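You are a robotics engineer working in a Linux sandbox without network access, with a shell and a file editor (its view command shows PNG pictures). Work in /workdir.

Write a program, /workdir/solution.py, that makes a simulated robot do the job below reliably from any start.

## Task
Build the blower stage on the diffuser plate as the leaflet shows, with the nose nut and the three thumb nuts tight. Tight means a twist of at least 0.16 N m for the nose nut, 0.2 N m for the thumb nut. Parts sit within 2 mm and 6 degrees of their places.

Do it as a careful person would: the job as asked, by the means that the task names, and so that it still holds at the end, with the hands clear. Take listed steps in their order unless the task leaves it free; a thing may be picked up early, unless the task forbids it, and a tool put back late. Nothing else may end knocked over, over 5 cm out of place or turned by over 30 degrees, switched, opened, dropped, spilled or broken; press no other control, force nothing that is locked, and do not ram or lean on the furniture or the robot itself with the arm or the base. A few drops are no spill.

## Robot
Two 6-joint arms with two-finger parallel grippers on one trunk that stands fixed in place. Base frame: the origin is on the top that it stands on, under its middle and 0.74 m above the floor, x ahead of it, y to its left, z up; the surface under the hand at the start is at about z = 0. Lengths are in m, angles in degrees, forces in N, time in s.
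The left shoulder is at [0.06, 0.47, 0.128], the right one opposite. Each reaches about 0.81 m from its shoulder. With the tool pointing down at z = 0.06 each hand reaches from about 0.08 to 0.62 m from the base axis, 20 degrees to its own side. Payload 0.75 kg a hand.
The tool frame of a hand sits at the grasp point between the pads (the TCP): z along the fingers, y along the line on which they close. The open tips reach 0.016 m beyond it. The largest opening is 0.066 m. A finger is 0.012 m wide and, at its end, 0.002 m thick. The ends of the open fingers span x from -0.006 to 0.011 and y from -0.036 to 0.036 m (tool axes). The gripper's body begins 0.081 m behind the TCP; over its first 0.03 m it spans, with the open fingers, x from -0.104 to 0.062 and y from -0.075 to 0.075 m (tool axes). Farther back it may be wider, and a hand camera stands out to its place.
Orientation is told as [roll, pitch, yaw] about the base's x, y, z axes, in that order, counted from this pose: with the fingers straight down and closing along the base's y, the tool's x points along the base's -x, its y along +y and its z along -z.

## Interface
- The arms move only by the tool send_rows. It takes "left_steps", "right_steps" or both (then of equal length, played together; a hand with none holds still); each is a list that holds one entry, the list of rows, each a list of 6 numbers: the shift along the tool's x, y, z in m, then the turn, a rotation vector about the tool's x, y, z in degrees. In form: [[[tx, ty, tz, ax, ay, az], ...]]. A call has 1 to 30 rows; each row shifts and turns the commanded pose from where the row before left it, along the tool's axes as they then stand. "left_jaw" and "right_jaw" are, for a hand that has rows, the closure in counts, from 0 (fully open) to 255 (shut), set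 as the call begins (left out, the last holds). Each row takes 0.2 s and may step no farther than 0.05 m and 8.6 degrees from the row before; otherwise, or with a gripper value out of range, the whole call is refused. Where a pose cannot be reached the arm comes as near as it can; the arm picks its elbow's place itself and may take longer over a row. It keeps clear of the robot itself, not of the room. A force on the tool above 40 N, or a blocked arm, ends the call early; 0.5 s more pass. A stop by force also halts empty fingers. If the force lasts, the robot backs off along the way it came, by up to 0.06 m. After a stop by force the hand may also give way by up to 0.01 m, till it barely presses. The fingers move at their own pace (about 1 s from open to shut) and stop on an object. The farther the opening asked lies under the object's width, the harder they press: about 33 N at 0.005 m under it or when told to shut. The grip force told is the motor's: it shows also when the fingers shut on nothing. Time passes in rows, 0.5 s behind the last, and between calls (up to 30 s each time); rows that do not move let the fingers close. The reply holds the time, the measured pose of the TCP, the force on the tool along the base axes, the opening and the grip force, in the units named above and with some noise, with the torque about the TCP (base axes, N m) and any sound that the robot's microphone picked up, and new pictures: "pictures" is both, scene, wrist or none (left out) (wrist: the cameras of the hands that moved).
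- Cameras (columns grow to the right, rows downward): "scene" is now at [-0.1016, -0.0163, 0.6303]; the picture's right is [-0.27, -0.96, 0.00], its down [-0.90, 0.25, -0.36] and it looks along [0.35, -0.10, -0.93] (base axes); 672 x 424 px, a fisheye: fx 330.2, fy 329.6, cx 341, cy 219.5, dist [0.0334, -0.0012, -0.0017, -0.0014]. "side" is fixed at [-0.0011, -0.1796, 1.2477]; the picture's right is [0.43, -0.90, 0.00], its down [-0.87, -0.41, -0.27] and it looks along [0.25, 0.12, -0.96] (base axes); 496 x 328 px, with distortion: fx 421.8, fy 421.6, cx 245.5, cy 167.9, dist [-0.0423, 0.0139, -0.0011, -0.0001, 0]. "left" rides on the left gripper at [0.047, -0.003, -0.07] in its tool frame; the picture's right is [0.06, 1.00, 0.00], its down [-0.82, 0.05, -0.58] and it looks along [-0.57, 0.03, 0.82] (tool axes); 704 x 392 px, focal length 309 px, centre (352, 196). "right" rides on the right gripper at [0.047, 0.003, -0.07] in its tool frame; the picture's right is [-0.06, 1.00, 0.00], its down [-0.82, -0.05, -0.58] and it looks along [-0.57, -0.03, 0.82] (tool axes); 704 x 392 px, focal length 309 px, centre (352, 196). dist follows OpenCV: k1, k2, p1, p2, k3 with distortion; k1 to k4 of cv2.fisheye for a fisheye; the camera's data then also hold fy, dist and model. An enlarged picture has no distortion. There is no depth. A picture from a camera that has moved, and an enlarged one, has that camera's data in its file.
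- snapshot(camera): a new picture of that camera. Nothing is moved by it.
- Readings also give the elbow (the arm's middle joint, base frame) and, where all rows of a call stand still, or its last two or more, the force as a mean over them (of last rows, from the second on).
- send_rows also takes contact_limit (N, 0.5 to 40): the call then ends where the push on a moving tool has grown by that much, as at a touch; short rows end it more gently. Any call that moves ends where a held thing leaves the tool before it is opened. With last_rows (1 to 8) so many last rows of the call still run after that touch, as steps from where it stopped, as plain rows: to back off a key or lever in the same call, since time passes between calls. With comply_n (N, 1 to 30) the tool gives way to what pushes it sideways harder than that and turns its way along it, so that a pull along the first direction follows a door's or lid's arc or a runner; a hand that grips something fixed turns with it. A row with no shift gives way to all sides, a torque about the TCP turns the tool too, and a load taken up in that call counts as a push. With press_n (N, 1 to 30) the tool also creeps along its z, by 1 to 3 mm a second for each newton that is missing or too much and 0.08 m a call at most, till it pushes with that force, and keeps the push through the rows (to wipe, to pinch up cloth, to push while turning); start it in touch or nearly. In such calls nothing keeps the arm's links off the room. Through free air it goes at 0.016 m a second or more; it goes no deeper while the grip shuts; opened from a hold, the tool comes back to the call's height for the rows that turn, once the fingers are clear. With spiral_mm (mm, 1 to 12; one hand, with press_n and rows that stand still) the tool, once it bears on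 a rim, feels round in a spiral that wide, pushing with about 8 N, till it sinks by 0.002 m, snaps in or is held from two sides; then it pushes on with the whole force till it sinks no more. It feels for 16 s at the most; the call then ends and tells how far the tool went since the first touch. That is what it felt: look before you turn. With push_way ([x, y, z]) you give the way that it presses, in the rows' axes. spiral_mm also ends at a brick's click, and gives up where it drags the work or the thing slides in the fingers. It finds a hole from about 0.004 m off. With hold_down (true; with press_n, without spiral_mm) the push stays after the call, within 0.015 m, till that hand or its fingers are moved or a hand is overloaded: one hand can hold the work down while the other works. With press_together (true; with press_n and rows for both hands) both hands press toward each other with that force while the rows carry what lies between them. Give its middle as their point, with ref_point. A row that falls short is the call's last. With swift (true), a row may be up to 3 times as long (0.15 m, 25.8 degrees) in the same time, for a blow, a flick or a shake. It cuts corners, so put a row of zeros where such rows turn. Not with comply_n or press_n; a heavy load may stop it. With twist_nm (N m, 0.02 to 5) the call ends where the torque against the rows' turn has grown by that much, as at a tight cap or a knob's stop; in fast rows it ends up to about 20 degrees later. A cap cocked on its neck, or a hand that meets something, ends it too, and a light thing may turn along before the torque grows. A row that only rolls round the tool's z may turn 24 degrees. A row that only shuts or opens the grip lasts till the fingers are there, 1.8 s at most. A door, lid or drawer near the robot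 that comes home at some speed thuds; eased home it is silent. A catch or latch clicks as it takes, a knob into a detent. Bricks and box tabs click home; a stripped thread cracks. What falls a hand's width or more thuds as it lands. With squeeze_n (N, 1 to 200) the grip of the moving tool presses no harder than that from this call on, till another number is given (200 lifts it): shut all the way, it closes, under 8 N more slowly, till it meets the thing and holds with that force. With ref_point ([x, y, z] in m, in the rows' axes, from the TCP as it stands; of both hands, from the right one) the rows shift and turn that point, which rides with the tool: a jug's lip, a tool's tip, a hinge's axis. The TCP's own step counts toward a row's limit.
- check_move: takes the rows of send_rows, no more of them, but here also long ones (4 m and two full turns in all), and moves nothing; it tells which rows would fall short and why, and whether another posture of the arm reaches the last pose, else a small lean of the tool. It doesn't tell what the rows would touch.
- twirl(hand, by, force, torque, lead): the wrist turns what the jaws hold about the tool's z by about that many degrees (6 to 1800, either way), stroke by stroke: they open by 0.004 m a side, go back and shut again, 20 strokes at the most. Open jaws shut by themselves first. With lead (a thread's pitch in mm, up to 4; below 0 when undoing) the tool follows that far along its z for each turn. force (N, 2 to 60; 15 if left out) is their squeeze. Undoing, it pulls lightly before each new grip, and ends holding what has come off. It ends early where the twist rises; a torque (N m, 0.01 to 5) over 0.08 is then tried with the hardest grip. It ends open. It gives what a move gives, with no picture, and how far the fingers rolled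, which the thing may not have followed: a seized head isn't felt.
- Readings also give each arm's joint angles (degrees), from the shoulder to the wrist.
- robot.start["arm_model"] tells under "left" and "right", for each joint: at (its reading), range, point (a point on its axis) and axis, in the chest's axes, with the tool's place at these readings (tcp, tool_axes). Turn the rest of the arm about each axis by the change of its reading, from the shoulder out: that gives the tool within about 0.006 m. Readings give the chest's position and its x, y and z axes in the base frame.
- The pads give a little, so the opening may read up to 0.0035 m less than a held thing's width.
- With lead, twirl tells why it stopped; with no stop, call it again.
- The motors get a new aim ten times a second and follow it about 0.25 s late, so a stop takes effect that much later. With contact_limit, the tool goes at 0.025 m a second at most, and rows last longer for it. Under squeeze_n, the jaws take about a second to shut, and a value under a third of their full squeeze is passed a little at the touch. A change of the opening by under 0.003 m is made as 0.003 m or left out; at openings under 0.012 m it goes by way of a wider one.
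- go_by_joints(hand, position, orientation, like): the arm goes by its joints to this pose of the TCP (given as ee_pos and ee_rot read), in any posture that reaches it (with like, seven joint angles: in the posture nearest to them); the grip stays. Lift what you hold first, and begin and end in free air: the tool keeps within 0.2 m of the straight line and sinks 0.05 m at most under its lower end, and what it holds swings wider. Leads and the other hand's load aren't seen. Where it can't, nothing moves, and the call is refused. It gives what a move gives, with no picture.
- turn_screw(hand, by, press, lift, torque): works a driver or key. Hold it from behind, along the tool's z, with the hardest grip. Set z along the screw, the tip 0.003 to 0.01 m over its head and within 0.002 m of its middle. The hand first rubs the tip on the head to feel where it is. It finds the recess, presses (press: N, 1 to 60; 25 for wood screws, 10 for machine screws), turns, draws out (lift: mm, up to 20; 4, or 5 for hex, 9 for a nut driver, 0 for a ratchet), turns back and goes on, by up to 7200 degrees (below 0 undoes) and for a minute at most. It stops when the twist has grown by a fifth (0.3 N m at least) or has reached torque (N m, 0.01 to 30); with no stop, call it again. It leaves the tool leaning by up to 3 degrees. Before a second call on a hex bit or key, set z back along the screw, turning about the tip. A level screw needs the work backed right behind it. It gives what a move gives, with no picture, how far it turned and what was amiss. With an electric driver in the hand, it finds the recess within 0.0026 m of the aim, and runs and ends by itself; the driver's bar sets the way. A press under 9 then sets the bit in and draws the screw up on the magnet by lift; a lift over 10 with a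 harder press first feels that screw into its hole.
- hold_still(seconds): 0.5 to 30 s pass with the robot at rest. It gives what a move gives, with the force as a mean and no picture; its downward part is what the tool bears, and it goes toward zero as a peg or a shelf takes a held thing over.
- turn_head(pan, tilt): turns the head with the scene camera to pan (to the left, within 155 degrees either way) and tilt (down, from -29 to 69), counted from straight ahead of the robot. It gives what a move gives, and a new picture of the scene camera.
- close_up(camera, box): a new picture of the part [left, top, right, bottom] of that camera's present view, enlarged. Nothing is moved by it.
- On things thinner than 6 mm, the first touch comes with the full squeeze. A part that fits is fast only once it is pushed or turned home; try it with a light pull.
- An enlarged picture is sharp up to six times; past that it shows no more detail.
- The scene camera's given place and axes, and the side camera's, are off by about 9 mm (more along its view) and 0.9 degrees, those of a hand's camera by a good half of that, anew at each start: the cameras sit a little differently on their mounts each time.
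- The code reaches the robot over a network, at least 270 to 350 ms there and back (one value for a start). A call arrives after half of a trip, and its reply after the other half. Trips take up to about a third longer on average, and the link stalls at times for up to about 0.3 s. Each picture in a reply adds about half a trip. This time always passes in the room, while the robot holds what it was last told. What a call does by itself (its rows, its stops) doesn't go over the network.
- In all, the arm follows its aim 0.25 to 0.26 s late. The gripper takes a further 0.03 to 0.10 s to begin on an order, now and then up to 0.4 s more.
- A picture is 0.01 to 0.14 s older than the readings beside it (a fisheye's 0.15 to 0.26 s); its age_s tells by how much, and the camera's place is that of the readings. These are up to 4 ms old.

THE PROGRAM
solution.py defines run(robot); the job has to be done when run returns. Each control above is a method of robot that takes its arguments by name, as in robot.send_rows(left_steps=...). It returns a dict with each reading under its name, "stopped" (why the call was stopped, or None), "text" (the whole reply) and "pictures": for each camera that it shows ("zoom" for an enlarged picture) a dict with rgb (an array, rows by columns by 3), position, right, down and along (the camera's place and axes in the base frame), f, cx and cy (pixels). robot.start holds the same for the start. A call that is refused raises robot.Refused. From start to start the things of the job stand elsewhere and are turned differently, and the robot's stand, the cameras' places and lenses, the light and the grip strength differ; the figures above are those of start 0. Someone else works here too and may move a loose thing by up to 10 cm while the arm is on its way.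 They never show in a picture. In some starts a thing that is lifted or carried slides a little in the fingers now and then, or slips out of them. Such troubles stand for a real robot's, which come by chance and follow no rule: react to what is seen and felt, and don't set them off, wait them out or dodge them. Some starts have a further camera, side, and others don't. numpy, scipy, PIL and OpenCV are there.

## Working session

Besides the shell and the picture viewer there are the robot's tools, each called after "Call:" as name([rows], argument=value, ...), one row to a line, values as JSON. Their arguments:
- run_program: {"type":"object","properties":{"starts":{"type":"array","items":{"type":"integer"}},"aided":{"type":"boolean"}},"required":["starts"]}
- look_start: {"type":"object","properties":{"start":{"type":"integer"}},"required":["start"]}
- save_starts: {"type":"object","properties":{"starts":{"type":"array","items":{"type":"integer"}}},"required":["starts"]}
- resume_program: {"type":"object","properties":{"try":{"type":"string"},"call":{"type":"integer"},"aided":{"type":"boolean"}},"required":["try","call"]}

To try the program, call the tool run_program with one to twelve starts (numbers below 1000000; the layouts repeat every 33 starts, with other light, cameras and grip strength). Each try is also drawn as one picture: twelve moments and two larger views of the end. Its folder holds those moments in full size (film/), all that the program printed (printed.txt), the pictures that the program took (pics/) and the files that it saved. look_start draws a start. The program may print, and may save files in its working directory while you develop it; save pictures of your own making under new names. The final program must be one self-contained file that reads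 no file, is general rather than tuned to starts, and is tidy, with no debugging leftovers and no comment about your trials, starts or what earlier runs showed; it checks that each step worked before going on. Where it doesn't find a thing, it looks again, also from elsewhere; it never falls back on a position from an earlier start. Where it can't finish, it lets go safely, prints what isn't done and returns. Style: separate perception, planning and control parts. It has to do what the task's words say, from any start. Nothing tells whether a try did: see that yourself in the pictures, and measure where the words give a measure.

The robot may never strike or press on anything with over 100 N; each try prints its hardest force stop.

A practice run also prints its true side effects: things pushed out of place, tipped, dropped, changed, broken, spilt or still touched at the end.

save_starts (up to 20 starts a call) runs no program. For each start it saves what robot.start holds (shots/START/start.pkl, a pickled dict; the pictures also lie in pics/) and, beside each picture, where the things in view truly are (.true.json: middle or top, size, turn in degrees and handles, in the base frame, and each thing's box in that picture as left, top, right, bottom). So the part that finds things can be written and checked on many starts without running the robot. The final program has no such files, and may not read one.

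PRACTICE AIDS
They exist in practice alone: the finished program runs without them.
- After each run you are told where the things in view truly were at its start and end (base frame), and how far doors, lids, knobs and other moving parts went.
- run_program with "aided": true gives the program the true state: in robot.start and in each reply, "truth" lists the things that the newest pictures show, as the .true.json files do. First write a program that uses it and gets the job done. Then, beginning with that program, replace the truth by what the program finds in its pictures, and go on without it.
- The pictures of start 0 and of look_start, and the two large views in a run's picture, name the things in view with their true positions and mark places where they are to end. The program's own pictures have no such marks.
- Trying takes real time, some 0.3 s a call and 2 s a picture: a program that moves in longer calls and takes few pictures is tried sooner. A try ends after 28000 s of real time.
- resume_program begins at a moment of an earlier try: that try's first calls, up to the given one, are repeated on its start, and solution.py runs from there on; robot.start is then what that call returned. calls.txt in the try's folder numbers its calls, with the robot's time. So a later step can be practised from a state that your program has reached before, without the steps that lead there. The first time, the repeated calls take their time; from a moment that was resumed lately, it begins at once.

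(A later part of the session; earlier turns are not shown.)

```bash
cd /workdir && cat src/h_ctrl.py
```

```text
# ======================================================================================
# Control: one arm, moved by its joints and corrected by its readings.
# ======================================================================================

ROW_SHIFT, ROW_TURN = 0.045, 8.0 * DEG
SHOULDER, WRIST = [1], [3, 4, 5]
SHOULDER_STIFFNESS = 300.0


def trail(joints, ways):
    """How far the soft joints stand from their command after moving these ways (-1, 0 or 1)."""
    wrist = arm_frames(joints)[1]
    reach, forearm = math.hypot(wrist[0], wrist[1]), math.sin(joints[1] + joints[2])
    sag = np.array([0, 2.7 * reach, 0.48 * forearm, 0, 0, 0])
    friction = np.array([0.15, 0.15 + 2.0 * reach, 0.7, 0.22, 0.22, 0.22])
    return np.radians(sag - ways * friction)


class Arm:
    """Moves one arm. Poses that go in and out are true poses in the plate's frame."""

    def __init__(self, robot, side):
        self.robot, self.side = robot, side
        start = robot.start
        self.signs = np.array([-1, 1, 1, -1, 1, -1]) if side == "left" else np.ones(6)
        self.shoulder = pose(None, np.add(start["chest position"], start["arm_model"][side]["point"][1]))
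        self.model = ArmModel(side, self.shoulder)
        self.parking = backward(tool_down([0.19, 0.03 if side == "left" else -0.03, 0.12], 0))
        self.mounts = []
        self._note(start)
        self.aim = forward(self.joints)

    def _note(self, reply):
        angles = Rotation.from_euler("xyz", reply[self.side + "_ee_rot"], degrees=True)
        told = pose(angles.as_matrix() @ FINGERS_DOWN, reply[self.side + "_ee_pos"])
        joints = backward(inverse(self.shoulder) @ told)
        if joints is None:
            joints = np.radians(np.delete(reply[self.side + "_joint angles"], 2)) * self.signs
        self.joints, self.opening, self.reply = joints, reply[self.side + "_opening"], reply
        if self.side in reply.get("pictures", {}):
            seat = inverse(told) @ told_camera(reply["pictures"][self.side])
            self.mounts.append(step_between(self.model.rough_mount, seat))

    @property
    def tool(self):
        return self.model.tool(self.joints)

    def anchor(self, joints):
        """Sets the command to a known posture. Tells whether the robot took it."""
        told = self.shoulder @ forward(joints)
        angles = Rotation.from_matrix(told[:3, :3] @ FINGERS_DOWN).as_euler("xyz", degrees=True)
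        try:
            self._note(self.robot.go_by_joints(hand=self.side, position=told[:3, 3].tolist(),
                                               orientation=angles.tolist(),
                                               like=np.insert(np.degrees(joints * self.signs), 2, 0).tolist()))
        except self.robot.Refused:
            return False
        self.aim = forward(self.joints if self.reply["stopped"] else joints)
        return not self.reply["stopped"]

    def affirm(self):
        """Sets the command anew to what it is meant to be, since it drifts in long moves."""
        self.anchor(backward(self.aim))

    def _send(self, rows, **options):
        """Sends rows. A call that ends early leaves the command unknown, so it is then set anew."""
        try:
            self._note(self.robot.send_rows(**{self.side + "_steps": [rows]}, **options))
            reason = self.reply["stopped"] or ("it fell short" if "out of reach" in self.reply["text"] else None)
        except self.robot.Refused as refusal:
            reason = str(refusal)
        if reason:
            self._note(self.robot.hold_still(seconds=0.5))
            self.aim = forward(self.joints)
            any(self.anchor(backed(self.model, self.resting(), rise)) for rise in (0, 0.004, 0.015))
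            raise Trouble(f"the {self.side} arm was stopped: {reason}")

    def command(self, commands, rest=2, pictures=None, **options):
        """Sends joint commands, one a row, and rows that stand still after them."""
        rows = []
        for joints in commands:
            goal = forward(joints)
            while True:
                step = step_between(self.aim, goal)
                pieces = math.ceil(max(np.linalg.norm(step[:3]) / ROW_SHIFT,
                                       np.linalg.norm(step[3:]) / ROW_TURN, 1))
                row = np.r_[(step[:3] / pieces).round(4), (step[3:] / pieces / DEG).round(2)]
                self.aim = nudged(self.aim, np.r_[row[:3], row[3:] * DEG])
                rows.append(row.tolist())
                if pieces == 1:
                    break
        rows += [[0.0] * 6] * rest
        while rows:
            chunk, rows = rows[:30], rows[30:]
            self._send(chunk, **options, **({"pictures": pictures} if pictures and not rows else {}))

    def follow(self, waypoints, pace=0.04, pause=True, **options):
        """Goes through joint waypoints, at so many metres a row, leading the joints by their trail."""
        commands, here = [], self.joints
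        lead = here - backward(self.aim)
        for there in waypoints:
            commands += commands[-1:] if pause else []
            step = step_between(forward(here), forward(there))
            count = math.ceil(max(np.linalg.norm(step[:3]) / pace, abs(there - here).max() / (7 * DEG), 1))
            before = here
            for row in range(1, count + 1):
                joints = blend(here, there, row / count)
                moving = abs(joints - before) > 0.03 * DEG / count
                lead = np.where(moving, trail(joints, np.sign(joints - before)), lead)
                commands.append(joints - lead)
                before = joints
            here = there
        self.command(commands, **options)

    def can_follow(self, waypoints):
        """Whether the robot would let the arm go through these joint waypoints."""
        stops = [self.joints, *waypoints]
        poses = [self.aim] + [forward(blend(a, b, (k + 1) / (28 // len(waypoints))))
                              for a, b in zip(stops, stops[1:]) for k in range(28 // len(waypoints))]
        rows = [(step_between(a, b) / [1, 1, 1, DEG, DEG, DEG]).tolist() for a, b in zip(poses, poses[1:])]
        return "fall short" not in self.robot.check_move(**{self.side + "_steps": [rows]})["text"]

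    def reach(self, tool):
        joints = self.model.joints(tool)
        if joints is None:
            raise Trouble(f"a pose is out of the {self.side} arm's reach")
        return joints

    def lever(self):
        """How far the tool stands out from the shoulder."""
        return np.linalg.norm(forward(self.joints)[:2, 3])

    def resting(self):
        """The command at which no joint is driven against its friction."""
        return self.joints - trail(self.joints, np.zeros(6))

    def relax(self):
        self.command([self.resting()], rest=0)

    def solve(self, held, goal, free):
        """Changes the free joints so as to bring a held frame to the goal's place and heading."""
        def miss(joints):
            frame = self.model.tool(joints) @ held
            turn = rotvec(frame[:3, :3] @ goal[:3, :3].T)[2]
            return np.r_[frame[:3, 3] - goal[:3, 3], turn * 20 * MM][[2] if free == SHOULDER else slice(4)]

        joints = self.joints.copy()
        for _ in range(3):
            errors = miss(joints)
            slopes = np.stack([(miss(joints + step) - errors) / 1e-5 for step in np.eye(6)[free] * 1e-5], 1)
            joints[free] -= np.linalg.lstsq(slopes, errors, rcond=None)[0]
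        return joints

    def line_up(self, held, goal, tolerance):
        """Trims the wrist till the shoulder alone would bring a held frame to the goal."""
        limits = np.array([1, 1, 4]) * tolerance / HAND
        command, lead = self.resting(), np.full(3, 0.12 * DEG)
        for _ in range(12):
            before = self.joints[3:]
            errors = self.solve(held, goal, SHOULDER + WRIST)[3:] - before
            off = abs(errors) > limits
            if not off.any():
                return
            if abs(errors).max() > 8 * DEG:
                raise Trouble(f"the {self.side} arm is not where it was sent")
            command[3:] = before + off * (errors + np.sign(errors) * lead)
            self.command([command], rest=0)
            lead = np.where(off & (abs(self.joints[3:] - before) < 0.1 * DEG), lead + 0.08 * DEG, 0.12 * DEG)

    def sink(self, held, height, slack, force):
        """Lowers a held frame by the shoulder alone, to within some slack of a height or till it bears a force.

        Gives the height reached.
        """
        command, overdrive = self.resting(), -np.inf
        limit = force * self.lever() / SHOULDER_STIFFNESS
        for attempt in range(12):
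            frame = self.tool @ held
            if frame[2, 3] < height + slack or overdrive > limit:
                break
            edge = trail(self.joints, np.ones(6))[1]
            wanted = self.solve(held, raised(frame, height - frame[2, 3]), SHOULDER)[1] - edge
            first = command.copy()
            first[1] = max(command[1], self.joints[1] - edge)
            command[1] = wanted if attempt == 0 else first[1] + np.clip(wanted - first[1], 0.17 * DEG, 0.35 * DEG)
            count = max(1, math.ceil((command[1] - first[1]) / (0.65 * DEG)))
            self.command([first + (command - first) * (row + 1) / count for row in range(count)], rest=0)
            overdrive = command[1] - (self.joints[1] - edge)
        return (self.tool @ held)[2, 3]

    def holds_fast(self):
        """Tells by a light pull whether what the fingers hold is fast."""
        self.relax()
        height, command = self.tool[2, 3], self.resting()
        command[1] = self.joints[1] - trail(self.joints, -np.ones(6))[1] - 8 * self.lever() / SHOULDER_STIFFNESS
        self.command([command], rest=1)
        rise = self.tool[2, 3] - height
        self.relax()
        return rise < 2.2 * MM

    def slide(self, goal, pace=0.015, **options):
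        """Moves the tool along a straight line."""
        start = self.tool
        step = step_between(start, goal)
        count = max(1, math.ceil(np.linalg.norm(step[:3]) / 0.03))
        self.follow([self.reach(nudged(start, step * (k + 1) / count)) for k in range(count)], pace, False, **options)

    def _closure(self, opening):
        return {self.side + "_jaw": round(255 * (1 - np.clip(opening / FULL_OPENING, 0, 1)))}

    def jaws(self, opening, **options):
        self.command([], rest=1, **self._closure(opening), **options)

    def roll(self, opening, angle, pace=22 * DEG, **options):
        """Sets the fingers, and then turns the last joint alone to an angle."""
        turn = angle - backward(self.aim)[5]
        count = max(1, math.ceil(abs(turn) / pace))
        row = round(turn / count / DEG, 2)
        self.aim = self.aim @ pose(rot_z(row * count * DEG))
        self._send([[0.0] * 6] + [[0.0] * 5 + [row]] * count, **self._closure(opening), **options)

    @property
    def twist(self):
        """The torque with which the hand is turning something clockwise."""
        return -np.dot(self.reply[self.side + "_ft_torque"], forward(self.joints)[:3, 2])

    def view(self, box):
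        """An enlarged picture of a part of the hand camera's view."""
        return self._view(self.robot.close_up(camera=self.side, box=[int(b) for b in box])["pictures"]["zoom"])

    def last_view(self):
        """The picture that came with the last move."""
        return self._view(self.reply["pictures"][self.side])

    def _view(self, picture):
        seat = nudged(self.model.rough_mount, np.mean(self.mounts, 0))
        joints = backward(inverse(self.shoulder) @ told_camera(picture) @ inverse(seat))
        view = View(picture, self.model.camera(self.joints if joints is None else joints))
        view.joints = self.joints if joints is None else joints
        return view
```

```bash
cd /workdir && cat src/j_job.py
```

```text
# ======================================================================================
# Control: the job.
# ======================================================================================

def is_tight(kind, twists):
    """Whether a nut has borne clearly more than its twist: by much at one reading, or by less at several."""
    return sum(max(0, twist - kind.thread[1] - 0.03) for twist in twists) > 0.11


class Eyes:
    """Takes the pictures, and keeps the map and the arms' models up to date with them."""

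    def __init__(self, robot, arms):
        self.robot, self.arms, self.bench = robot, arms, None

    def find_bench(self):
        """Finds the plate, the mat and the leaflet with the head's camera."""
        for attempt, (pan, tilt) in enumerate([(0, 62), (12, 68), (-12, 55), (0, 48), (25, 60), (-25, 66)] * 2):
            picture = self.robot.turn_head(pan=pan, tilt=tilt)["pictures"]["scene"]
            view = View(picture, told_camera(picture))
            plate = search_plate(view, [0.3, 0], 0.25, 18 * DEG)
            middle = np.clip(view.project(raised(plate, PLATE_TOP)[:3, 3]), 80, view.size - 81).astype(int)
            box = np.r_[middle - 80, middle + 80].tolist()
            picture = self.robot.close_up(camera="scene", box=box)["pictures"]["zoom"]
            close = View(picture, inverse(plate) @ told_camera(picture))
            if fit_camera(close, 16) is None:
                continue
            base = close.camera @ inverse(told_camera(picture))
            view.camera = base @ view.camera
            mat, leaflet = find_mat(view), find_leaflet(view, 0.04 if attempt < 6 else 0.15)
            if mat is not None and leaflet is not None:
                level = inverse(pose(rot_z(-yaw_of(base)), inverse(base)[:3, 3] * [1, 1, 0]))
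                self.bench = Bench(level, mat, leaflet)
                return self.bench
        raise Trouble("the plate, the mat or the leaflet was not found")

    def hand_in(self, arm, view, load=None):
        """What the hand and its load cover."""
        tool = arm.model.tool(view.joints)
        return fingers(tool, arm.opening) + (Part(load[0], tool @ load[1]).bodies() if load else [])

    def sight_plate(self, arm, view, load=None):
        """Improves the arm's model by a picture that shows the plate. Tells whether it did."""
        known = len(arm.model.sightings)
        blockers = self.hand_in(arm, view, load) + [body for part in self.bench.seated for body in part.bodies()]
        if known < 3:
            view.camera = inverse(search_plate(view, [0, 0], 0.05, 10 * DEG)) @ view.camera
        covariance = fit_camera(view, 16 if known < 4 else 11, blockers)
        if covariance is not None:
            arm.model.learn(view.joints, view.camera, covariance)
        view.camera = arm.model.camera(view.joints)
        return covariance is not None

    def close_up(self, arm, corners, margin):
        """An enlarged picture of the part of the hand camera's view that holds these pixels."""
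        size = np.array(HAND_CAMERA["rgb"].shape[1::-1])
        low, high = corners.min(0) - margin, corners.max(0) + margin
        half = np.clip(((high - low) / size).max(), 0.2, 1) * size / 2
        middle = np.clip((low + high) / 2, half, size - half)
        return arm.view(np.r_[middle - half, middle + half])

    def close_up_of(self, arm, kind, frame):
        view = View(HAND_CAMERA, arm.model.camera(arm.joints))
        return self.close_up(arm, view.project(transform(frame, kind.shape.hull)), 22)

    def scan(self, arm, view):
        """Enters what a picture shows in the map. Gives a mask of the pixels that are accounted for."""
        hand = self.hand_in(arm, view)
        doubts, clear = self.bench.update(view, hand)
        for patch in sorted(doubts, key=lambda patch: -patch.detail)[:10]:
            if not self.bench.explains(view, patch):
                self.bench.update(self.close_up(arm, patch.box.reshape(2, 2), 16), hand)
        return clear | self.bench.mask_of_parts(view)

    def confirm(self, arm, view, part):
        """Checks that a part still lies where the map has it, and sharpens its pose."""
        self.scan(arm, view)
        if part not in self.bench.loose:
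            raise Trouble(f"the {part.kind.name} is no longer where it was", part.middle)
        shape, round_part = part.kind.shape, holds(part.kind, part.frame)[1] > 3
        hidden = view.covered(self.hand_in(arm, view), 3)
        fit = max((refit_resting(view, shape, part.frame, hidden, span, 0 if round_part else 8 * DEG)
                   for span in (5 * MM, 13 * MM)), key=lambda fit: fit.share)
        if holds(part.kind, part.frame)[1] == 1:
            other = refit_resting(view, shape, swivelled(shape, part.frame, math.pi), hidden, 9 * MM, 8 * DEG)
            if other.share > max(0.4, fit.share + 0.1):
                part.frame = other.frame
                raise Trouble(f"the {part.kind.name} points the other way")
        if fit.share < 0.3:
            self.bench.loose.remove(part)
            raise Trouble(f"the {part.kind.name} was not made out from close by", part.middle)
        part.frame = pose(part.frame[:3, :3], fit.frame[:3, 3]) if round_part else fit.frame

    def measure_held(self, arm, kind, held):
        """Where the part sits in the hand."""
        view = self.close_up_of(arm, kind, arm.tool @ held)
        tool = arm.model.tool(view.joints)
        fit = fit_held(view, kind, tool, arm.opening, tool @ held)
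        if fit.share < 0.25:
            raise Trouble(f"the {kind.name} was not made out in the fingers")
        return inverse(tool) @ fit.frame

    def look_at_seat(self, arm, view, part):
        """How clearly a part shows in its place, as a share of its edges."""
        fit = refit_resting(view, part.kind.showing, part.frame, view.covered(self.hand_in(arm, view), 3), 2 * MM)
        return fit.share * (np.linalg.norm(fit.frame[:3, 3] - part.frame[:3, 3]) < 2.5 * MM)


class Job:
    """Builds the stage, one move after another."""

    OFFSETS = np.array([(0, 0, 0), (1, 0, 0), (-1, 0, 0), (0, 1, 0), (0, -1, 0), (0, 0, 0), (1.3, 1.3, 0),
                        (-1.3, -1.3, 0), (1.3, -1.3, 0), (-1.3, 1.3, 0)]) * MM

    def __init__(self, robot):
        self.arms = {side: Arm(robot, side) for side in ("left", "right")}
        self.eyes = Eyes(robot, self.arms)
        self.bench = self.busy = self.load = self.hint = self.slack = None
        self.shunned, self.searches, self.turns = [], 0, 0

    @property
    def models(self):
        return {side: arm.model for side, arm in self.arms.items()}

    def path(self, arm, goal):
        cloud = self.load and transform(self.load[1], self.load[0].shape.hull)
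        path = find_path(Relief(self.bench), arm.model, arm.joints, goal, round(arm.opening, 3), cloud)
        if path is None:
            raise Trouble(f"no free way was found for the {arm.side} arm")
        return path

    def travel(self, arm, goal, **options):
        arm.follow(self.path(arm, goal), 0.03 if self.load else 0.04, **options)

    def look_from(self, arm, goal):
        self.travel(arm, goal, pictures="wrist")
        return arm.last_view()

    def call(self, side):
        """Parks the arm that is out, unless it is the one that is called for."""
        if self.busy not in (None, side):
            self.travel(self.arms[self.busy], self.arms[self.busy].parking, rest=0)
        self.busy = side
        return self.arms.get(side)

    # ---- Finding out where things are

    def get_bearings(self):
        for arm in self.arms.values():
            if not any(arm.anchor(arm.parking) for _ in range(3)):
                raise Trouble(f"the {arm.side} arm could not be drawn back")
        self.bench = self.eyes.find_bench()
        for side, arm in self.arms.items():
            arm.model = ArmModel(side, self.bench.base @ arm.shoulder)
            postures = plate_postures(Relief(self.bench), self.call(side).model, 12)
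            for joints in sorted(postures[:7], key=lambda q: (q is not postures[0], q[5])) + postures[7:]:
                if len(arm.model.sightings) < 7:
                    self.eyes.sight_plate(arm, self.look_from(arm, joints))
            if len(arm.model.sightings) < 4:
                raise Trouble(f"the {side} hand's camera did not make out the plate")
        left, right = (model.base[:3, 3] * [1, 1, 0] for model in self.models.values())
        middle = pose(rot_z(math.atan2(right[0] - left[0], left[1] - right[1])), (left + right) / 2)
        self.bench.base = middle @ pose(None, -self.arms["left"].shoulder[:3, 3] * [1, 0, 0])

    def search(self, kinds, looks):
        """Looks over the mat till there is a part for each free seat of these kinds."""
        survey, hint, self.hint = None, self.hint, None
        for _ in range(looks):
            if not any(self.bench.lacks(kind) for kind in kinds):
                return
            if survey is None:
                survey = Survey(self.bench, self.models, hint, 7 * self.searches)
                self.searches += 1
            side, joints = survey.next_look(self.busy)
            arm = self.call(side)
            if arm.opening < FULL_OPENING - 3 * MM:
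                arm.jaws(FULL_OPENING)
            if find_path(survey.relief, arm.model, arm.joints, joints, FULL_OPENING):
                view = self.look_from(arm, joints)
                survey.note(view, arm.tool, self.eyes.scan(arm, view))

    # ---- Moving parts

    def pick(self, arm, move):
        part, kind = move.part, move.part.kind

        def stance():
            fit = fit_hand(Relief(self.bench, part), grasp(kind, part.frame, move.spin, move.lean), move.width,
                           () if move.seats else nudges_for(kind, move.width))
            if fit is None:
                raise Trouble(f"there is no room for the fingers at the {kind.name}")
            return fit[:2]

        planned = grasp(kind, part.frame, move.spin, move.lean)
        tool, opening = stance()
        depth = max(body[:, 2].max() for body in part.bodies()) - transform(tool, TIPS)[2]
        approach = withdrawn(arm.model, arm.reach(tool), depth + 25 * MM)
        arm.jaws(opening)
        if self.bench.room_from_robot(tool, opening) < 40 * MM:
            if not arm.can_follow(self.path(arm, approach) + [arm.reach(raised(tool, -2 * MM))]):
                self.shunned.append((arm.side, planned, np.inf))
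                return
        self.eyes.confirm(arm, self.look_from(arm, approach), part)
        self.shunned.append((arm.side, planned, 3.0))
        tool, narrower = stance()
        arm.affirm()
        if narrower < opening:
            arm.jaws(narrower)
        for _ in range(3):
            arm.slide(raised(tool, 4 * MM), rest=0)
            arm.line_up(np.eye(4), tool, 1 * MM)
            miss = arm.sink(np.eye(4), tool[2, 3], 1.2 * MM, 4) - tool[2, 3]
            if miss > 3 * MM:
                raise Trouble(f"a finger landed on something at the {kind.name}")
            if miss > -2.5 * MM:
                break
        arm.jaws(0)
        if not -5 * MM < arm.opening - move.width < 2.5 * MM:
            raise Trouble(f"the fingers missed the {kind.name}", part.middle)
        held = inverse(arm.tool) @ part.frame
        held[1, 3] -= transform(held, UP * kind.tips)[1] - 0.3 * MM
        self.bench.loose.remove(part)
        self.load = kind, held
        self.shunned.pop()
        arm.follow([above(arm.model, arm.joints, 25 * MM)], 0.015, rest=0)

    def let_go(self, arm, width, **options):
        """Opens the fingers a little, with the arm at rest, and draws them back."""
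        self.load = None
        fit = fit_hand(Relief(self.bench), arm.tool, width)
        arm.jaws(fit[1] if fit else width + 8 * MM)
        arm.follow([withdrawn(arm.model, arm.joints, 45 * MM)], 0.015, **options)

    def set_down(self, arm, goal, tool):
        """Sets the part in the hand down on the mat, with the hand in the attitude of a given pose."""
        kind, held = self.load
        middle = UP * kind.shape.height / 2
        tool = shifted(tool, transform(goal, middle) - transform(tool @ held, middle))
        tool = raised(tool, -transform(tool @ held, kind.shape.hull)[:, 2].min())
        self.travel(arm, backed(arm.model, arm.reach(tool), 15 * MM), rest=0)
        arm.affirm()
        arm.sink(np.eye(4), tool[2, 3] - 2 * MM, 1 * MM, 3)
        part = Part(kind, kind.at_rest(arm.tool @ held))
        self.let_go(arm, arm.opening + 2 * MM, rest=0)
        self.bench.enter(part)

    def enter(self, arm, seat, top):
        """Brings the part in the hand onto whatever it has to slide over or into, which begins at some height."""
        kind, held = self.load
        depth = min(top - seat[2, 3], 3.5 * MM if kind.thread else 6 * MM)
        for offset in self.OFFSETS:
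            arm.affirm()
            arm.sink(held, top + 6 * MM, 1.5 * MM, 3)
            arm.line_up(held, shifted(seat, offset + UP * (top - seat[2, 3] - MM)), 0.45 * MM)
            if arm.sink(held, top - 6.5 * MM, 1.5 * MM, 7) < top - depth / 2:
                return
            arm.follow([backed(arm.model, arm.joints, 13 * MM)], rest=1)
            held = self.eyes.measure_held(arm, kind, held)
            self.load = kind, held
        raise Trouble(f"the {kind.name} did not go in")

    def lower(self, arm, seat):
        """Lowers a part that has entered onto its seat, by short stages. Where it binds, the hand eases off."""
        kind, held = self.load
        for _ in range(14):
            left = (arm.tool @ held)[2, 3] - seat[2, 3]
            if left < 9 * MM:
                break
            goal = raised(seat, max(left - 13 * MM, 4 * MM))
            arm.slide(goal @ inverse(held), 4.5 * MM, rest=0)
            if (arm.tool @ held)[2, 3] > goal[2, 3] + 8 * MM:
                arm.slide(raised(seat, left + 3 * MM) @ inverse(held), 4.5 * MM, rest=0)
                arm.line_up(held, raised(seat, (arm.tool @ held)[2, 3] - seat[2, 3]), 0.45 * MM)
                arm.sink(held, goal[2, 3], 1.5 * MM, 5)
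        if arm.sink(held, seat[2, 3] - 3 * MM, 1 * MM, 4) > seat[2, 3] + 3 * MM:
            raise Trouble(f"the {kind.name} stuck on its way down")

    def insert(self, arm, seat):
        (kind, held), part = self.load, Part(self.load[0], seat)
        if kind.thread:
            attitude = stance_at(arm.model, kind, seat[:3, 3])[:3, :3]
            seat = pose(attitude @ rot_z(yaw_of(held)) @ np.diag([1, -1, -1]), seat[:3, 3])

        def hover():
            entry = raised(seat, kind.entries[0] - seat[2, 3])
            return backed(arm.model, arm.reach(entry @ inverse(self.load[1])), 19 * MM)

        self.eyes.sight_plate(arm, self.look_from(arm, hover()), self.load)
        self.load = kind, self.eyes.measure_held(arm, *self.load)
        if abs(hover() - arm.joints).max() > 2 * DEG:
            arm.follow([hover()], rest=0)
        if kind.thread:
            self.start_thread(arm, seat, part)
            self.screw(arm)
        else:
            for top in kind.entries:
                self.enter(arm, seat, top)
            self.lower(arm, seat)
            self.bench.seated.append(part)
            self.leave(arm, part)

    def leave(self, arm, part):
        """Lets go of a part and checks that it stays in its seat. One that stands crooked there is to be taken again."""
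        self.let_go(arm, part.kind.width, pictures="wrist")
        enough = 0.48 if part.kind is VANE else 0.25
        share = self.eyes.look_at_seat(arm, arm.last_view(), part)
        if share < enough:
            share = max(share, self.inspect(arm, part, enough))
        if share < enough:
            self.bench.seated.remove(part)
            self.bench.tumbled.add(part.kind)
            if share > 0.3:
                self.bench.enter(Part(part.kind, raised(part.frame, 2 * MM)))
            raise Trouble(f"the {part.kind.name} is not in its seat", part.middle)

    def inspect(self, arm, part, enough):
        """Looks at a part's place from other sides, till the part shows well enough. Tells how well it did."""
        relief, share = Relief(self.bench), 0
        for turn, lean in ((0, 0), (70, 0), (-70, 0), (0, -25), (130, 0)):
            joints = looking_at(arm.model, part.middle, 0.19, turn * DEG, lean * DEG, -0.2)
            if share < enough and joints is not None and in_free_air(relief, arm.model, joints, 0.025):
                self.travel(arm, joints)
                view = self.eyes.close_up_of(arm, part.kind, part.frame)
                share = max(share, self.eyes.look_at_seat(arm, view, part))
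        return share

    # ---- Nuts

    def start_thread(self, arm, seat, nut):
        """Presses the nut in the hand onto its thread and gives it the first stroke, till it has caught."""
        kind = nut.kind
        for _ in range(4):
            self.enter(arm, seat, kind.entries[0])
            arm.sink(self.load[1], seat[2, 3] + THREAD_TURNS * kind.thread[0] - 4 * MM, 0, 5)
            load, self.load = self.load, None
            self.slack, self.turns = nut, THREAD_TURNS - STROKE / math.pi
            self.bench.seated.append(nut)
            arm.roll(0, STROKE)
            if arm.holds_fast():
                return
            self.bench.seated.remove(nut)
            self.load, self.slack = load, None
            arm.roll(0, -STROKE)
            arm.follow([backed(arm.model, arm.joints, kind.entries[0] + 14 * MM - (arm.tool @ self.load[1])[2, 3])])
            self.load = kind, self.eyes.measure_held(arm, *self.load)
        raise Trouble(f"the {kind.name} did not catch its thread")

    def on_thread(self):
        """The nut that is not tight yet, where it stands now."""
        return Part(self.slack.kind, raised(self.slack.frame, self.turns * self.slack.kind.thread[0]))

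    def regrip(self, arm, kind, place):
        """Opens the fingers, winds the hand back, and brings it round a nut with its axis on the nut's."""
        stance, held = stance_at(arm.model, kind, place), coaxial(kind)

        def astray():
            return (arm.tool @ held)[2, 3] < place[2] - 2.5 * MM or arm.tool[:3, 2] @ stance[:3, 2] < math.cos(2.5 * DEG)

        arm.roll(kind.width + 9 * MM, -STROKE)
        for _ in range(3):
            if astray():
                arm.follow([above(arm.model, arm.joints, 10 * MM), backed(arm.model, arm.reach(stance), 8 * MM)], rest=0)
                arm.affirm()
            arm.sink(held, place[2], 1.2 * MM, 3)
            frame = arm.tool @ held
            arm.line_up(held, pose(frame[:3, :3], [*place[:2], frame[2, 3]]), 0.6 * MM)
            if not astray() and (arm.tool @ held)[2, 3] < place[2] + 3 * MM:
                return

    def feel_round(self, arm, kind, place, twists):
        """Turns a nut by short steps and notes the twist after each, till it is tight or the fingers creep off it."""
        while arm.joints[5] < STROKE - 16 * DEG and not is_tight(kind, twists):
            bearing_on = sum(twist > 0.09 for twist in twists[-6:]) > 0
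            arm.roll(0, arm.joints[5] + (6 if bearing_on else 16) * DEG)
            twists.append(arm.twist)
            if not -0.5 * MM < transform(inverse(arm.tool), place)[0] < 6 * MM:
                return

    def screw(self, arm):
        """Runs the nut that has caught down its thread by whole strokes, and feels its way through the last turn."""
        nut, kind, twists = self.slack, self.slack.kind, []
        for _ in range(12):
            place = self.on_thread().frame[:3, 3]
            self.regrip(arm, kind, place)
            if self.turns > STROKE / math.pi + 0.5:
                self.turns -= STROKE / math.pi
                arm.roll(0, STROKE)
            else:
                self.feel_round(arm, kind, place, twists)
                self.turns = max(0, self.turns - (arm.joints[5] + STROKE) / (2 * math.pi))
            if abs(arm.opening - kind.width) > 4 * MM:
                raise Trouble(f"the fingers came off the {kind.name}")
            if is_tight(kind, twists):
                self.slack = None
                return self.leave(arm, nut)
        raise Trouble(f"the {kind.name} did not get tight")

    def screw_on(self, arm):
        """Goes back to the nut that is not tight yet, if it is still on its thread."""
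        nut = self.on_thread()
        if self.inspect(arm, nut, 0.25) < 0.25:
            self.bench.seated.remove(self.slack)
            self.bench.tumbled.add(nut.kind)
            self.slack = None
            raise Trouble(f"the {nut.kind.name} has come off its thread", nut.middle)
        stance = arm.reach(stance_at(arm.model, nut.kind, nut.frame[:3, 3]))
        arm.jaws(nut.kind.width + 12 * MM)
        self.travel(arm, backed(arm.model, stance, 8 * MM), rest=0)
        arm.affirm()
        self.screw(arm)

    # ---- The course of the work

    def carry_out(self, move):
        arm = self.call(move.side)
        self.pick(arm, move)
        if self.load is None:
            return
        if move.seats:
            self.shunned.append((arm.side, move.put, 4.0))
            self.insert(arm, move.goal)
            self.shunned.pop()
        else:
            if not move.part.upright:
                self.load = self.load[0], self.eyes.measure_held(arm, *self.load)
            self.set_down(arm, move.goal, move.put)

    def recover(self, trouble):
        """Gets the hand clear after a trouble, with nothing in it."""
        arm = self.arms[self.busy]
        self.hint = self.hint if trouble.place is None else trouble.place
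        if self.load:
            arm.jaws(0)
        if self.load and arm.opening < 2.5 * MM:
            self.bench.tumbled.add(self.load[0])
            self.load, self.hint = None, arm.tool[:3, 3]
        if self.load:
            arm.follow([above(arm.model, arm.joints, 25 * MM)], 0.015, rest=0)
            self.set_down(arm, *Planner(self.bench, self.models, []).unloading(arm.side, *self.load))
        elif Relief(self.bench).gap(transform(arm.tool, finger_cloud(round(arm.opening, 3))), Relief.WIDE) < 20 * MM:
            self.let_go(arm, max(arm.opening, self.slack.kind.width if self.slack else 0) + 2 * MM, rest=0)

    def next_move(self, kind):
        """Plans a move, after a look round if a part has gone astray. The search is widened before it is given up."""
        if self.hint is not None:
            self.search([kind], 12)
        for looks in (0, 40, 40):
            self.search([kind], looks)
            if move := Planner(self.bench, self.models, self.shunned).plan(kind):
                return move
            self.bench.tumbled.add(kind)
            self.bench.loose = [part for part in self.bench.loose if part.kind is not kind]
        return None

    def fit_all(self, kind):
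        """Fills the seats of a kind, and gets over the troubles on the way."""
        trouble, patience = None, 8 + 2 * len(kind.seats)
        for _ in range(10 + 12 * len(kind.seats)):
            try:
                if trouble:
                    self.recover(trouble)
                    trouble = None
                if self.slack:
                    self.screw_on(self.arms[self.busy])
                if not self.bench.free_seats(kind):
                    return
                if not (move := self.next_move(kind)):
                    break
                self.carry_out(move)
            except Trouble as error:
                trouble, patience = error, patience - 1
                if patience < 0:
                    raise
        raise Trouble(f"no {kind.name} was found that can be brought to its seat")

    def build(self):
        self.get_bearings()
        self.search(KINDS, 40)
        for kind in KINDS:
            self.fit_all(kind)

    def clear_away(self):
        """Sets down whatever is held, and parks the arm that is out."""
        trouble = Trouble("the work is over")
        for _ in range(4):
            try:
                if self.busy:
                    self.recover(trouble)
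                self.call(None)
                return
            except Trouble as error:
                trouble = error
        print(f"The {self.busy} arm was not parked: {trouble}.")

    def left_to_do(self):
        counts = [(len(self.bench.free_seats(kind) if self.bench else kind.seats), kind.name) for kind in KINDS]
        return ([f"fit {count} x {name}" for count, name in counts if count]
                + ([f"tighten the last {self.slack.kind.name}"] if self.slack else []))


def run(robot):
    job = Job(robot)
    try:
        job.build()
    except Trouble as trouble:
        print(f"The work was stopped: {trouble}.")
    job.clear_away()
    missing = job.left_to_do()
    print(f"Still to be done: {', '.join(missing)}." if missing else "The stage is built and its nuts are tight.")
```

```bash
cd /workdir && cat src/d_see.py
```

```text
# ======================================================================================
# Perception: pictures, and models laid over their edges.
# ======================================================================================

class View:
    """A picture together with the pose of its camera."""

    def __init__(self, picture, camera):
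        self.rgb = np.ascontiguousarray(picture["rgb"], np.float32)
        self.camera = camera
        self.focal = np.array([picture["f"], picture.get("fy", picture["f"])])
        self.centre = np.array([picture["cx"], picture["cy"]]) - 0.5
        self.fisheye = picture["dist"] if picture.get("model") == "fisheye" else None
        self.size = np.array(self.rgb.shape[1::-1])
        self._tensors = {}

    def tones(self):
        return 16 * np.sqrt(self.rgb)

    @property
    def eye(self):
        return self.camera[:3, 3]

    def project(self, points):
        local = (np.asarray(points, float) - self.eye) @ self.camera[:3, :3]
        if self.fisheye is None:
            flat = local[..., :2] / np.maximum(local[..., 2:], 1e-3)
        else:
            angle = np.arctan2(np.linalg.norm(local[..., :2], axis=-1), local[..., 2])
            bent = angle * (1 + sum(k * angle ** (2 * i + 2) for i, k in enumerate(self.fisheye)))
            flat = unit(local[..., :2]) * bent[..., None]
        return flat * self.focal + self.centre

    def ground(self, pixels, height):
        """Where the rays of these pixels meet a level plane. Not for a fisheye."""
        flat = (np.asarray(pixels, float) - self.centre) / self.focal
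        rays = np.concatenate([flat, np.ones_like(flat[..., :1])], -1) @ self.camera[:3, :3].T
        return self.eye + rays * (height - self.eye[2]) / np.minimum(rays[..., 2:], -1e-3)

    def shows(self, pixels, margin=2):
        return np.all((pixels >= margin) & (pixels <= self.size - 1 - margin), axis=-1)

    def sample(self, image, pixels):
        pixels = pixels.astype(np.float32)
        return cv2.remap(image, pixels[..., 0], pixels[..., 1], cv2.INTER_LINEAR)

    def pixels_per_mm(self, point):
        local = (point - self.eye) @ self.camera[:3, :3]
        return self.focal[0] * MM / max(local[2], 0.02)

    def contrast(self, blur):
        """The products xx, xy and yy of the picture's slopes, summed over its colours."""
        blur = round(blur * 2) / 2
        if blur not in self._tensors:
            smooth = cv2.GaussianBlur(self.tones, (0, 0), blur)
            x, y = cv2.Sobel(smooth, -1, 1, 0) * blur / 8, cv2.Sobel(smooth, -1, 0, 1) * blur / 8
            self._tensors[blur] = np.dstack([(x * x).sum(2), (x * y).sum(2), (y * y).sum(2)])
        return self._tensors[blur]

    def covered(self, bodies, margin=0.0, slack=0.0):
        """A mask of the pixels that these convex clouds hide, with a margin in pixels and a slack in m."""
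        mask = np.zeros(self.rgb.shape[:2], np.uint8)
        for body in bodies:
            depths = (body - self.eye) @ self.camera[:3, 2] - 0.012
            ahead, behind = depths > 0, depths <= 0
            if not ahead.any():
                continue
            shares = depths[ahead, None] / (depths[ahead, None] - depths[behind])
            cut = body[ahead, None] + (body[behind] - body[ahead, None]) * shares[..., None]
            hull = cv2.convexHull(np.round(self.project(np.vstack([body[ahead], *cut]))).astype(np.int32))
            rim = margin + slack * self.focal[0] / max(depths.mean(), 0.1)
            cv2.fillConvexPoly(mask, hull, 1)
            cv2.polylines(mask, [hull], True, 1, max(1, round(2 * rim)))
        return mask


def told_camera(picture):
    """A camera's pose in the base frame, as the robot tells it."""
    u, _, v = np.linalg.svd(np.c_[picture["right"], picture["down"], picture["along"]])
    return pose(u @ v, picture["position"])


def plate_outline():
    """The edges of the plate's bright top, which lies to the right of the way that each runs."""
    rim, ways = ring(PLATE_RADIUS, PLATE_TOP, 150)
    return joined([border(transform(pocket, POCKET_CORNERS), 2.5 * MM) for pocket in POCKETS]
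                  + [ring(BORE_RADIUS, PLATE_TOP, 80), (rim, -ways)])


def profiles(view, image, points, ways, reach, hidden):
    """Cuts through the image across model edges, from their left to their right as seen from above.

    Gives the pixels of the points, the cuts' directions, the steps along them, the image's slope
    at each step, and which cuts are in free view.
    """
    pixels = view.project(points)
    along = unit(view.project(points + ways * 0.1 * MM) - pixels)
    across = np.c_[-along[:, 1], along[:, 0]]
    steps = np.arange(-reach - 3, reach + 3.1, 0.5)
    cuts = pixels[:, None] + across[:, None] * steps[None, :, None]
    values = sum(view.sample(image, cuts + along[:, None] * side) for side in (-1, 0, 1)) / 3
    free = view.shows(cuts[:, 0]) & view.shows(cuts[:, -1])
    if hidden is not None:
        free &= view.sample(hidden, pixels[None])[0] == 0
    return pixels, across, steps, 2 * gaussian_filter1d(values, 1.6, axis=1, order=1), free


def peaks_of(strength, steps, reach):
    middle = strength[:, 1:-1]
    peaks = (middle >= strength[:, :-2]) & (middle > strength[:, 2:]) & (abs(steps[1:-1]) <= reach)
    return np.pad(peaks, ((0, 0), (1, 1)))


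def peak_place(strength, steps, index):
    index = np.clip(index, 1, len(steps) - 2)
    before, top, after = (strength[np.arange(len(index)), index + k] for k in (-1, 0, 1))
    return steps[index] + 0.25 * np.clip((before - after) / np.minimum(before - 2 * top + after, -1e-6), -1, 1)


def solve_edges(misfit, unknowns, spread, scale):
    """Robust Gauss-Newton steps under a prior about zero. Gives the unknowns and their covariance."""
    prior = np.diag(1 / spread ** 2)
    for _ in range(3):
        errors = misfit(unknowns)
        slopes = np.stack([(misfit(unknowns + step) - errors) / 1e-5 for step in np.eye(len(spread)) * 1e-5], 1)
        weights = 1 / (1 + (errors / scale) ** 2) ** 2 / (2.5 * scale) ** 2
        covariance = np.linalg.inv(slopes.T @ (slopes * weights[:, None]) + prior)
        unknowns = unknowns - covariance @ (slopes.T @ (weights * errors) + prior @ unknowns)
    return unknowns, covariance


def fit_camera(view, doubt, blockers=()):
    """Corrects a view's camera pose by the plate's edges, which may lie up to doubt pixels off.

    Gives the covariance of the pose, or None if the plate is not made out.
    """
    points, ways = plate_outline()
    grey = view.rgb.mean(2)
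    hidden = view.covered(blockers, 3)
    start, unknowns = view.camera, np.zeros(7)
    spread = np.r_[[20 * MM] * 3, [3 * DEG] * 3, 0.5]
    for reach in [r for r in (16, 11, 7, 4.5) if r <= doubt] + [3, 2, 2]:
        pixels, across, steps, slope, free = profiles(view, grey, points, ways, reach, hidden)
        peaks = peaks_of(slope, steps, reach) & (slope > np.maximum(4, 0.4 * slope.max(1))[:, None])
        found = free & peaks.any(1)
        if found.sum() < 60:
            view.camera = start
            return None
        last = len(steps) - 1 - np.argmax(peaks[:, ::-1], 1)
        edges = pixels + across * peak_place(slope, steps, last)[:, None]

        def misfit(values):
            view.camera = nudged(start, values[:6])
            return ((view.project(points[found]) - edges[found]) * across[found]).sum(1) - values[6]

        unknowns, covariance = solve_edges(misfit, unknowns, spread, max(0.35, reach / 4))
        errors = misfit(unknowns)
    if (abs(errors) < 0.6).sum() < max(60, 0.45 * free.sum()):
        view.camera = start
        return None
    return covariance[:6, :6]


def search_plate(view, middle, half_width, turn):
    """Looks for the pattern of pockets near a point, and turned up to an angle. Gives the plate's pose."""
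    count = round(half_width / MM) + 100
    offsets = np.arange(-count, count + 1) * MM
    grid = np.stack(np.broadcast_arrays(middle[0] + offsets[None], middle[1] + offsets[:, None], PLATE_TOP), -1)
    pixels = view.project(grid)
    valid = view.shows(pixels).astype(np.float32)
    bright = np.clip((view.sample(view.rgb.mean(2), pixels) - 110) / 50, -1, 1) * valid
    bright -= valid * cv2.blur(bright, (25, 25)) / np.maximum(cv2.blur(valid, (25, 25)), 0.1)
    best = None
    for yaw in np.arange(-turn, turn + 1e-6, 2 * DEG):
        pattern = np.ones((201, 201), np.float32)
        for pocket in POCKETS:
            outline = transform(pose(rot_z(yaw)) @ pocket, POCKET_CORNERS)[:, :2] / MM + 100
            cv2.fillPoly(pattern, [np.round(outline * 16).astype(np.int32)], -1, shift=4)
        cv2.circle(pattern, (100, 100), round(BORE_RADIUS / MM), -1, -1)
        scores = cv2.matchTemplate(bright, pattern - cv2.blur(pattern, (25, 25)), cv2.TM_CCORR)
        _, score, _, (column, row) = cv2.minMaxLoc(scores)
        if best is None or score > best[0]:
            best = score, pose(rot_z(yaw), grid[row + 100, column + 100] * [1, 1, 0])
    return best[1]


def free_edges(view, shape, frame, hidden):
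    """The edges of a shape that the view should show: their points and ways, in the shape's frame."""
    points, ways = shape.edges(transform(inverse(frame), view.eye))
    pixels = view.project(transform(frame, points))
    free = view.shows(pixels, 5)
    if hidden is not None:
        free &= view.sample(hidden, pixels[None])[0] == 0
    return points[free], ways[free]


def slide_over(view, shape, frame, axes, span, hidden):
    """Slides a shape along two axes to where its edges lie best on the picture's. Gives a score and the pose."""
    points, ways = free_edges(view, shape, frame, hidden)
    if len(points) < 25:
        return 0.0, frame
    points, ways = transform(frame, points), ways @ frame[:3, :3].T
    pixels = view.project(points)
    along = unit(view.project(points + ways * 0.1 * MM) - pixels)
    scale = view.pixels_per_mm(frame[:3, 3])
    step = max(0.35 * MM, 1.2 * MM / scale, span / 14)
    shifts = np.stack(np.meshgrid(*[np.arange(-round(span / step), round(span / step) + 1) * step] * 2), -1)
    shifts = shifts.reshape(-1, 2)
    slopes = np.stack([(view.project(points + axis * MM) - pixels) / MM for axis in axes])
    tensor = view.sample(view.contrast(max(1.0, 0.45 * step / MM * scale)), pixels + np.tensordot(shifts, slopes, 1))
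    x, y = along.T
    across = np.sqrt(np.maximum(tensor[..., 0] * y * y - 2 * tensor[..., 1] * x * y + tensor[..., 2] * x * x, 0))
    aside = np.sqrt(np.maximum(tensor[..., 0] + tensor[..., 2] - across ** 2, 0))
    clean = np.maximum(across - 1.5 * aside, 0)
    scores = (clean / (clean + 5)).mean(1)
    return scores.max(), shifted(frame, shifts[scores.argmax()] @ np.array(axes))


class Fit:
    """A shape laid over a picture: its pose, the share of its edges that were found, and how sure the pose is."""

    def __init__(self, frame, share=0.0, sigma=None):
        self.frame, self.share = frame, share
        self.sigma = np.full(6, np.inf) if sigma is None else sigma


def fit_shape(view, shape, frame, pivot, spread, hidden, expected=None):
    """Draws a shape onto the picture's edges.

    It may shift along and turn about the pivot's axes; spread tells how far from the expected pose.
    """
    expected = frame if expected is None else expected
    arm = inverse(pivot) @ expected
    unknowns = step_between(pivot, frame @ inverse(arm))
    scale = view.pixels_per_mm(frame[:3, 3])
    tight = max(1.5, 0.22 * scale)
    for reach in (max(3.0, 0.9 * scale), max(2.5, 0.5 * scale), max(2.0, 0.35 * scale), tight):
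        points, ways = free_edges(view, shape, frame, hidden)
        if len(points) < 25:
            return Fit(frame)
        pixels, across, steps, slope, free = profiles(view, view.tones, transform(frame, points),
                                                      ways @ frame[:3, :3].T, reach, None)
        strength = np.linalg.norm(slope, axis=2)
        peaks = peaks_of(strength, steps, reach) & (strength > 3)
        found = free & peaks.any(1)
        if found.sum() < 15:
            return Fit(frame)
        best = np.argmax(peaks * np.sqrt(strength) * np.exp(-0.5 * (steps / (0.6 * reach)) ** 2), 1)
        edges = pixels + across * peak_place(strength, steps, best)[:, None]

        def misfit(values):
            seen = view.project(transform(nudged(pivot, values) @ arm, points[found]))
            return ((seen - edges[found]) * across[found]).sum(1)

        unknowns, covariance = solve_edges(misfit, unknowns, np.asarray(spread), reach / 3)
        frame = nudged(pivot, unknowns) @ arm
    share = (abs(misfit(unknowns)) < 0.5 * tight).sum() / len(points)
    return Fit(frame, share, np.sqrt(np.diag(covariance)))


def swivelled(shape, frame, angle):
    """A shape's pose after a turn about the vertical through its middle."""
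    middle = transform(frame, UP * shape.height / 2)
    return pose(rot_z(angle), middle) @ pose(None, -middle) @ frame


def refit_resting(view, shape, frame, hidden, span=4 * MM, turn=0.0):
    """Fits a shape that rests near a known pose, turned about the vertical by an angle at most."""
    tries = [slide_over(view, shape, swivelled(shape, frame, angle), np.eye(3)[:2], span, hidden)
             for angle in np.linspace(-turn, turn, 1 + 2 * math.ceil(turn / (60 * MM / shape.radius * DEG)))]
    spread = [5 * MM, 5 * MM, 0.7 * MM, 0.3 * DEG, 0.3 * DEG, 10 * DEG]
    fits = [fit_shape(view, shape, start, pose(None, start[:3, 3]), spread, hidden)
            for _, start in sorted(tries, key=lambda entry: -entry[0])[:2]]
    return max(fits, key=lambda fit: fit.share)


def fit_held(view, kind, tool, opening, expected):
    """Fits the part between the fingers. It may have slid along them, or swung about their closing line."""
    hidden = view.covered(fingers(tool, opening), 0.6 * view.pixels_per_mm(tool[:3, 3]))
    pivot = nudged(tool, np.r_[TIPS, 0, 0, 0])
    arm = inverse(pivot) @ expected
    spread = [4 * MM, 0.7 * MM, 4 * MM, 1.5 * DEG, 8 * DEG, 2 * DEG]
    tries = [slide_over(view, kind.shape, pivot @ pose(rot_y(swing * DEG)) @ arm, tool[:3, [0, 2]].T, 5 * MM, hidden)
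             for swing in (0, -3, 3, -7, 7, -12, 12, -18, 18)]
    starts = [expected] + [start for _, start in sorted(tries, key=lambda entry: -entry[0])[:3]]
    return max((fit_shape(view, kind.shape, start, pivot, spread, hidden, expected) for start in starts),
               key=lambda fit: fit.share)
```

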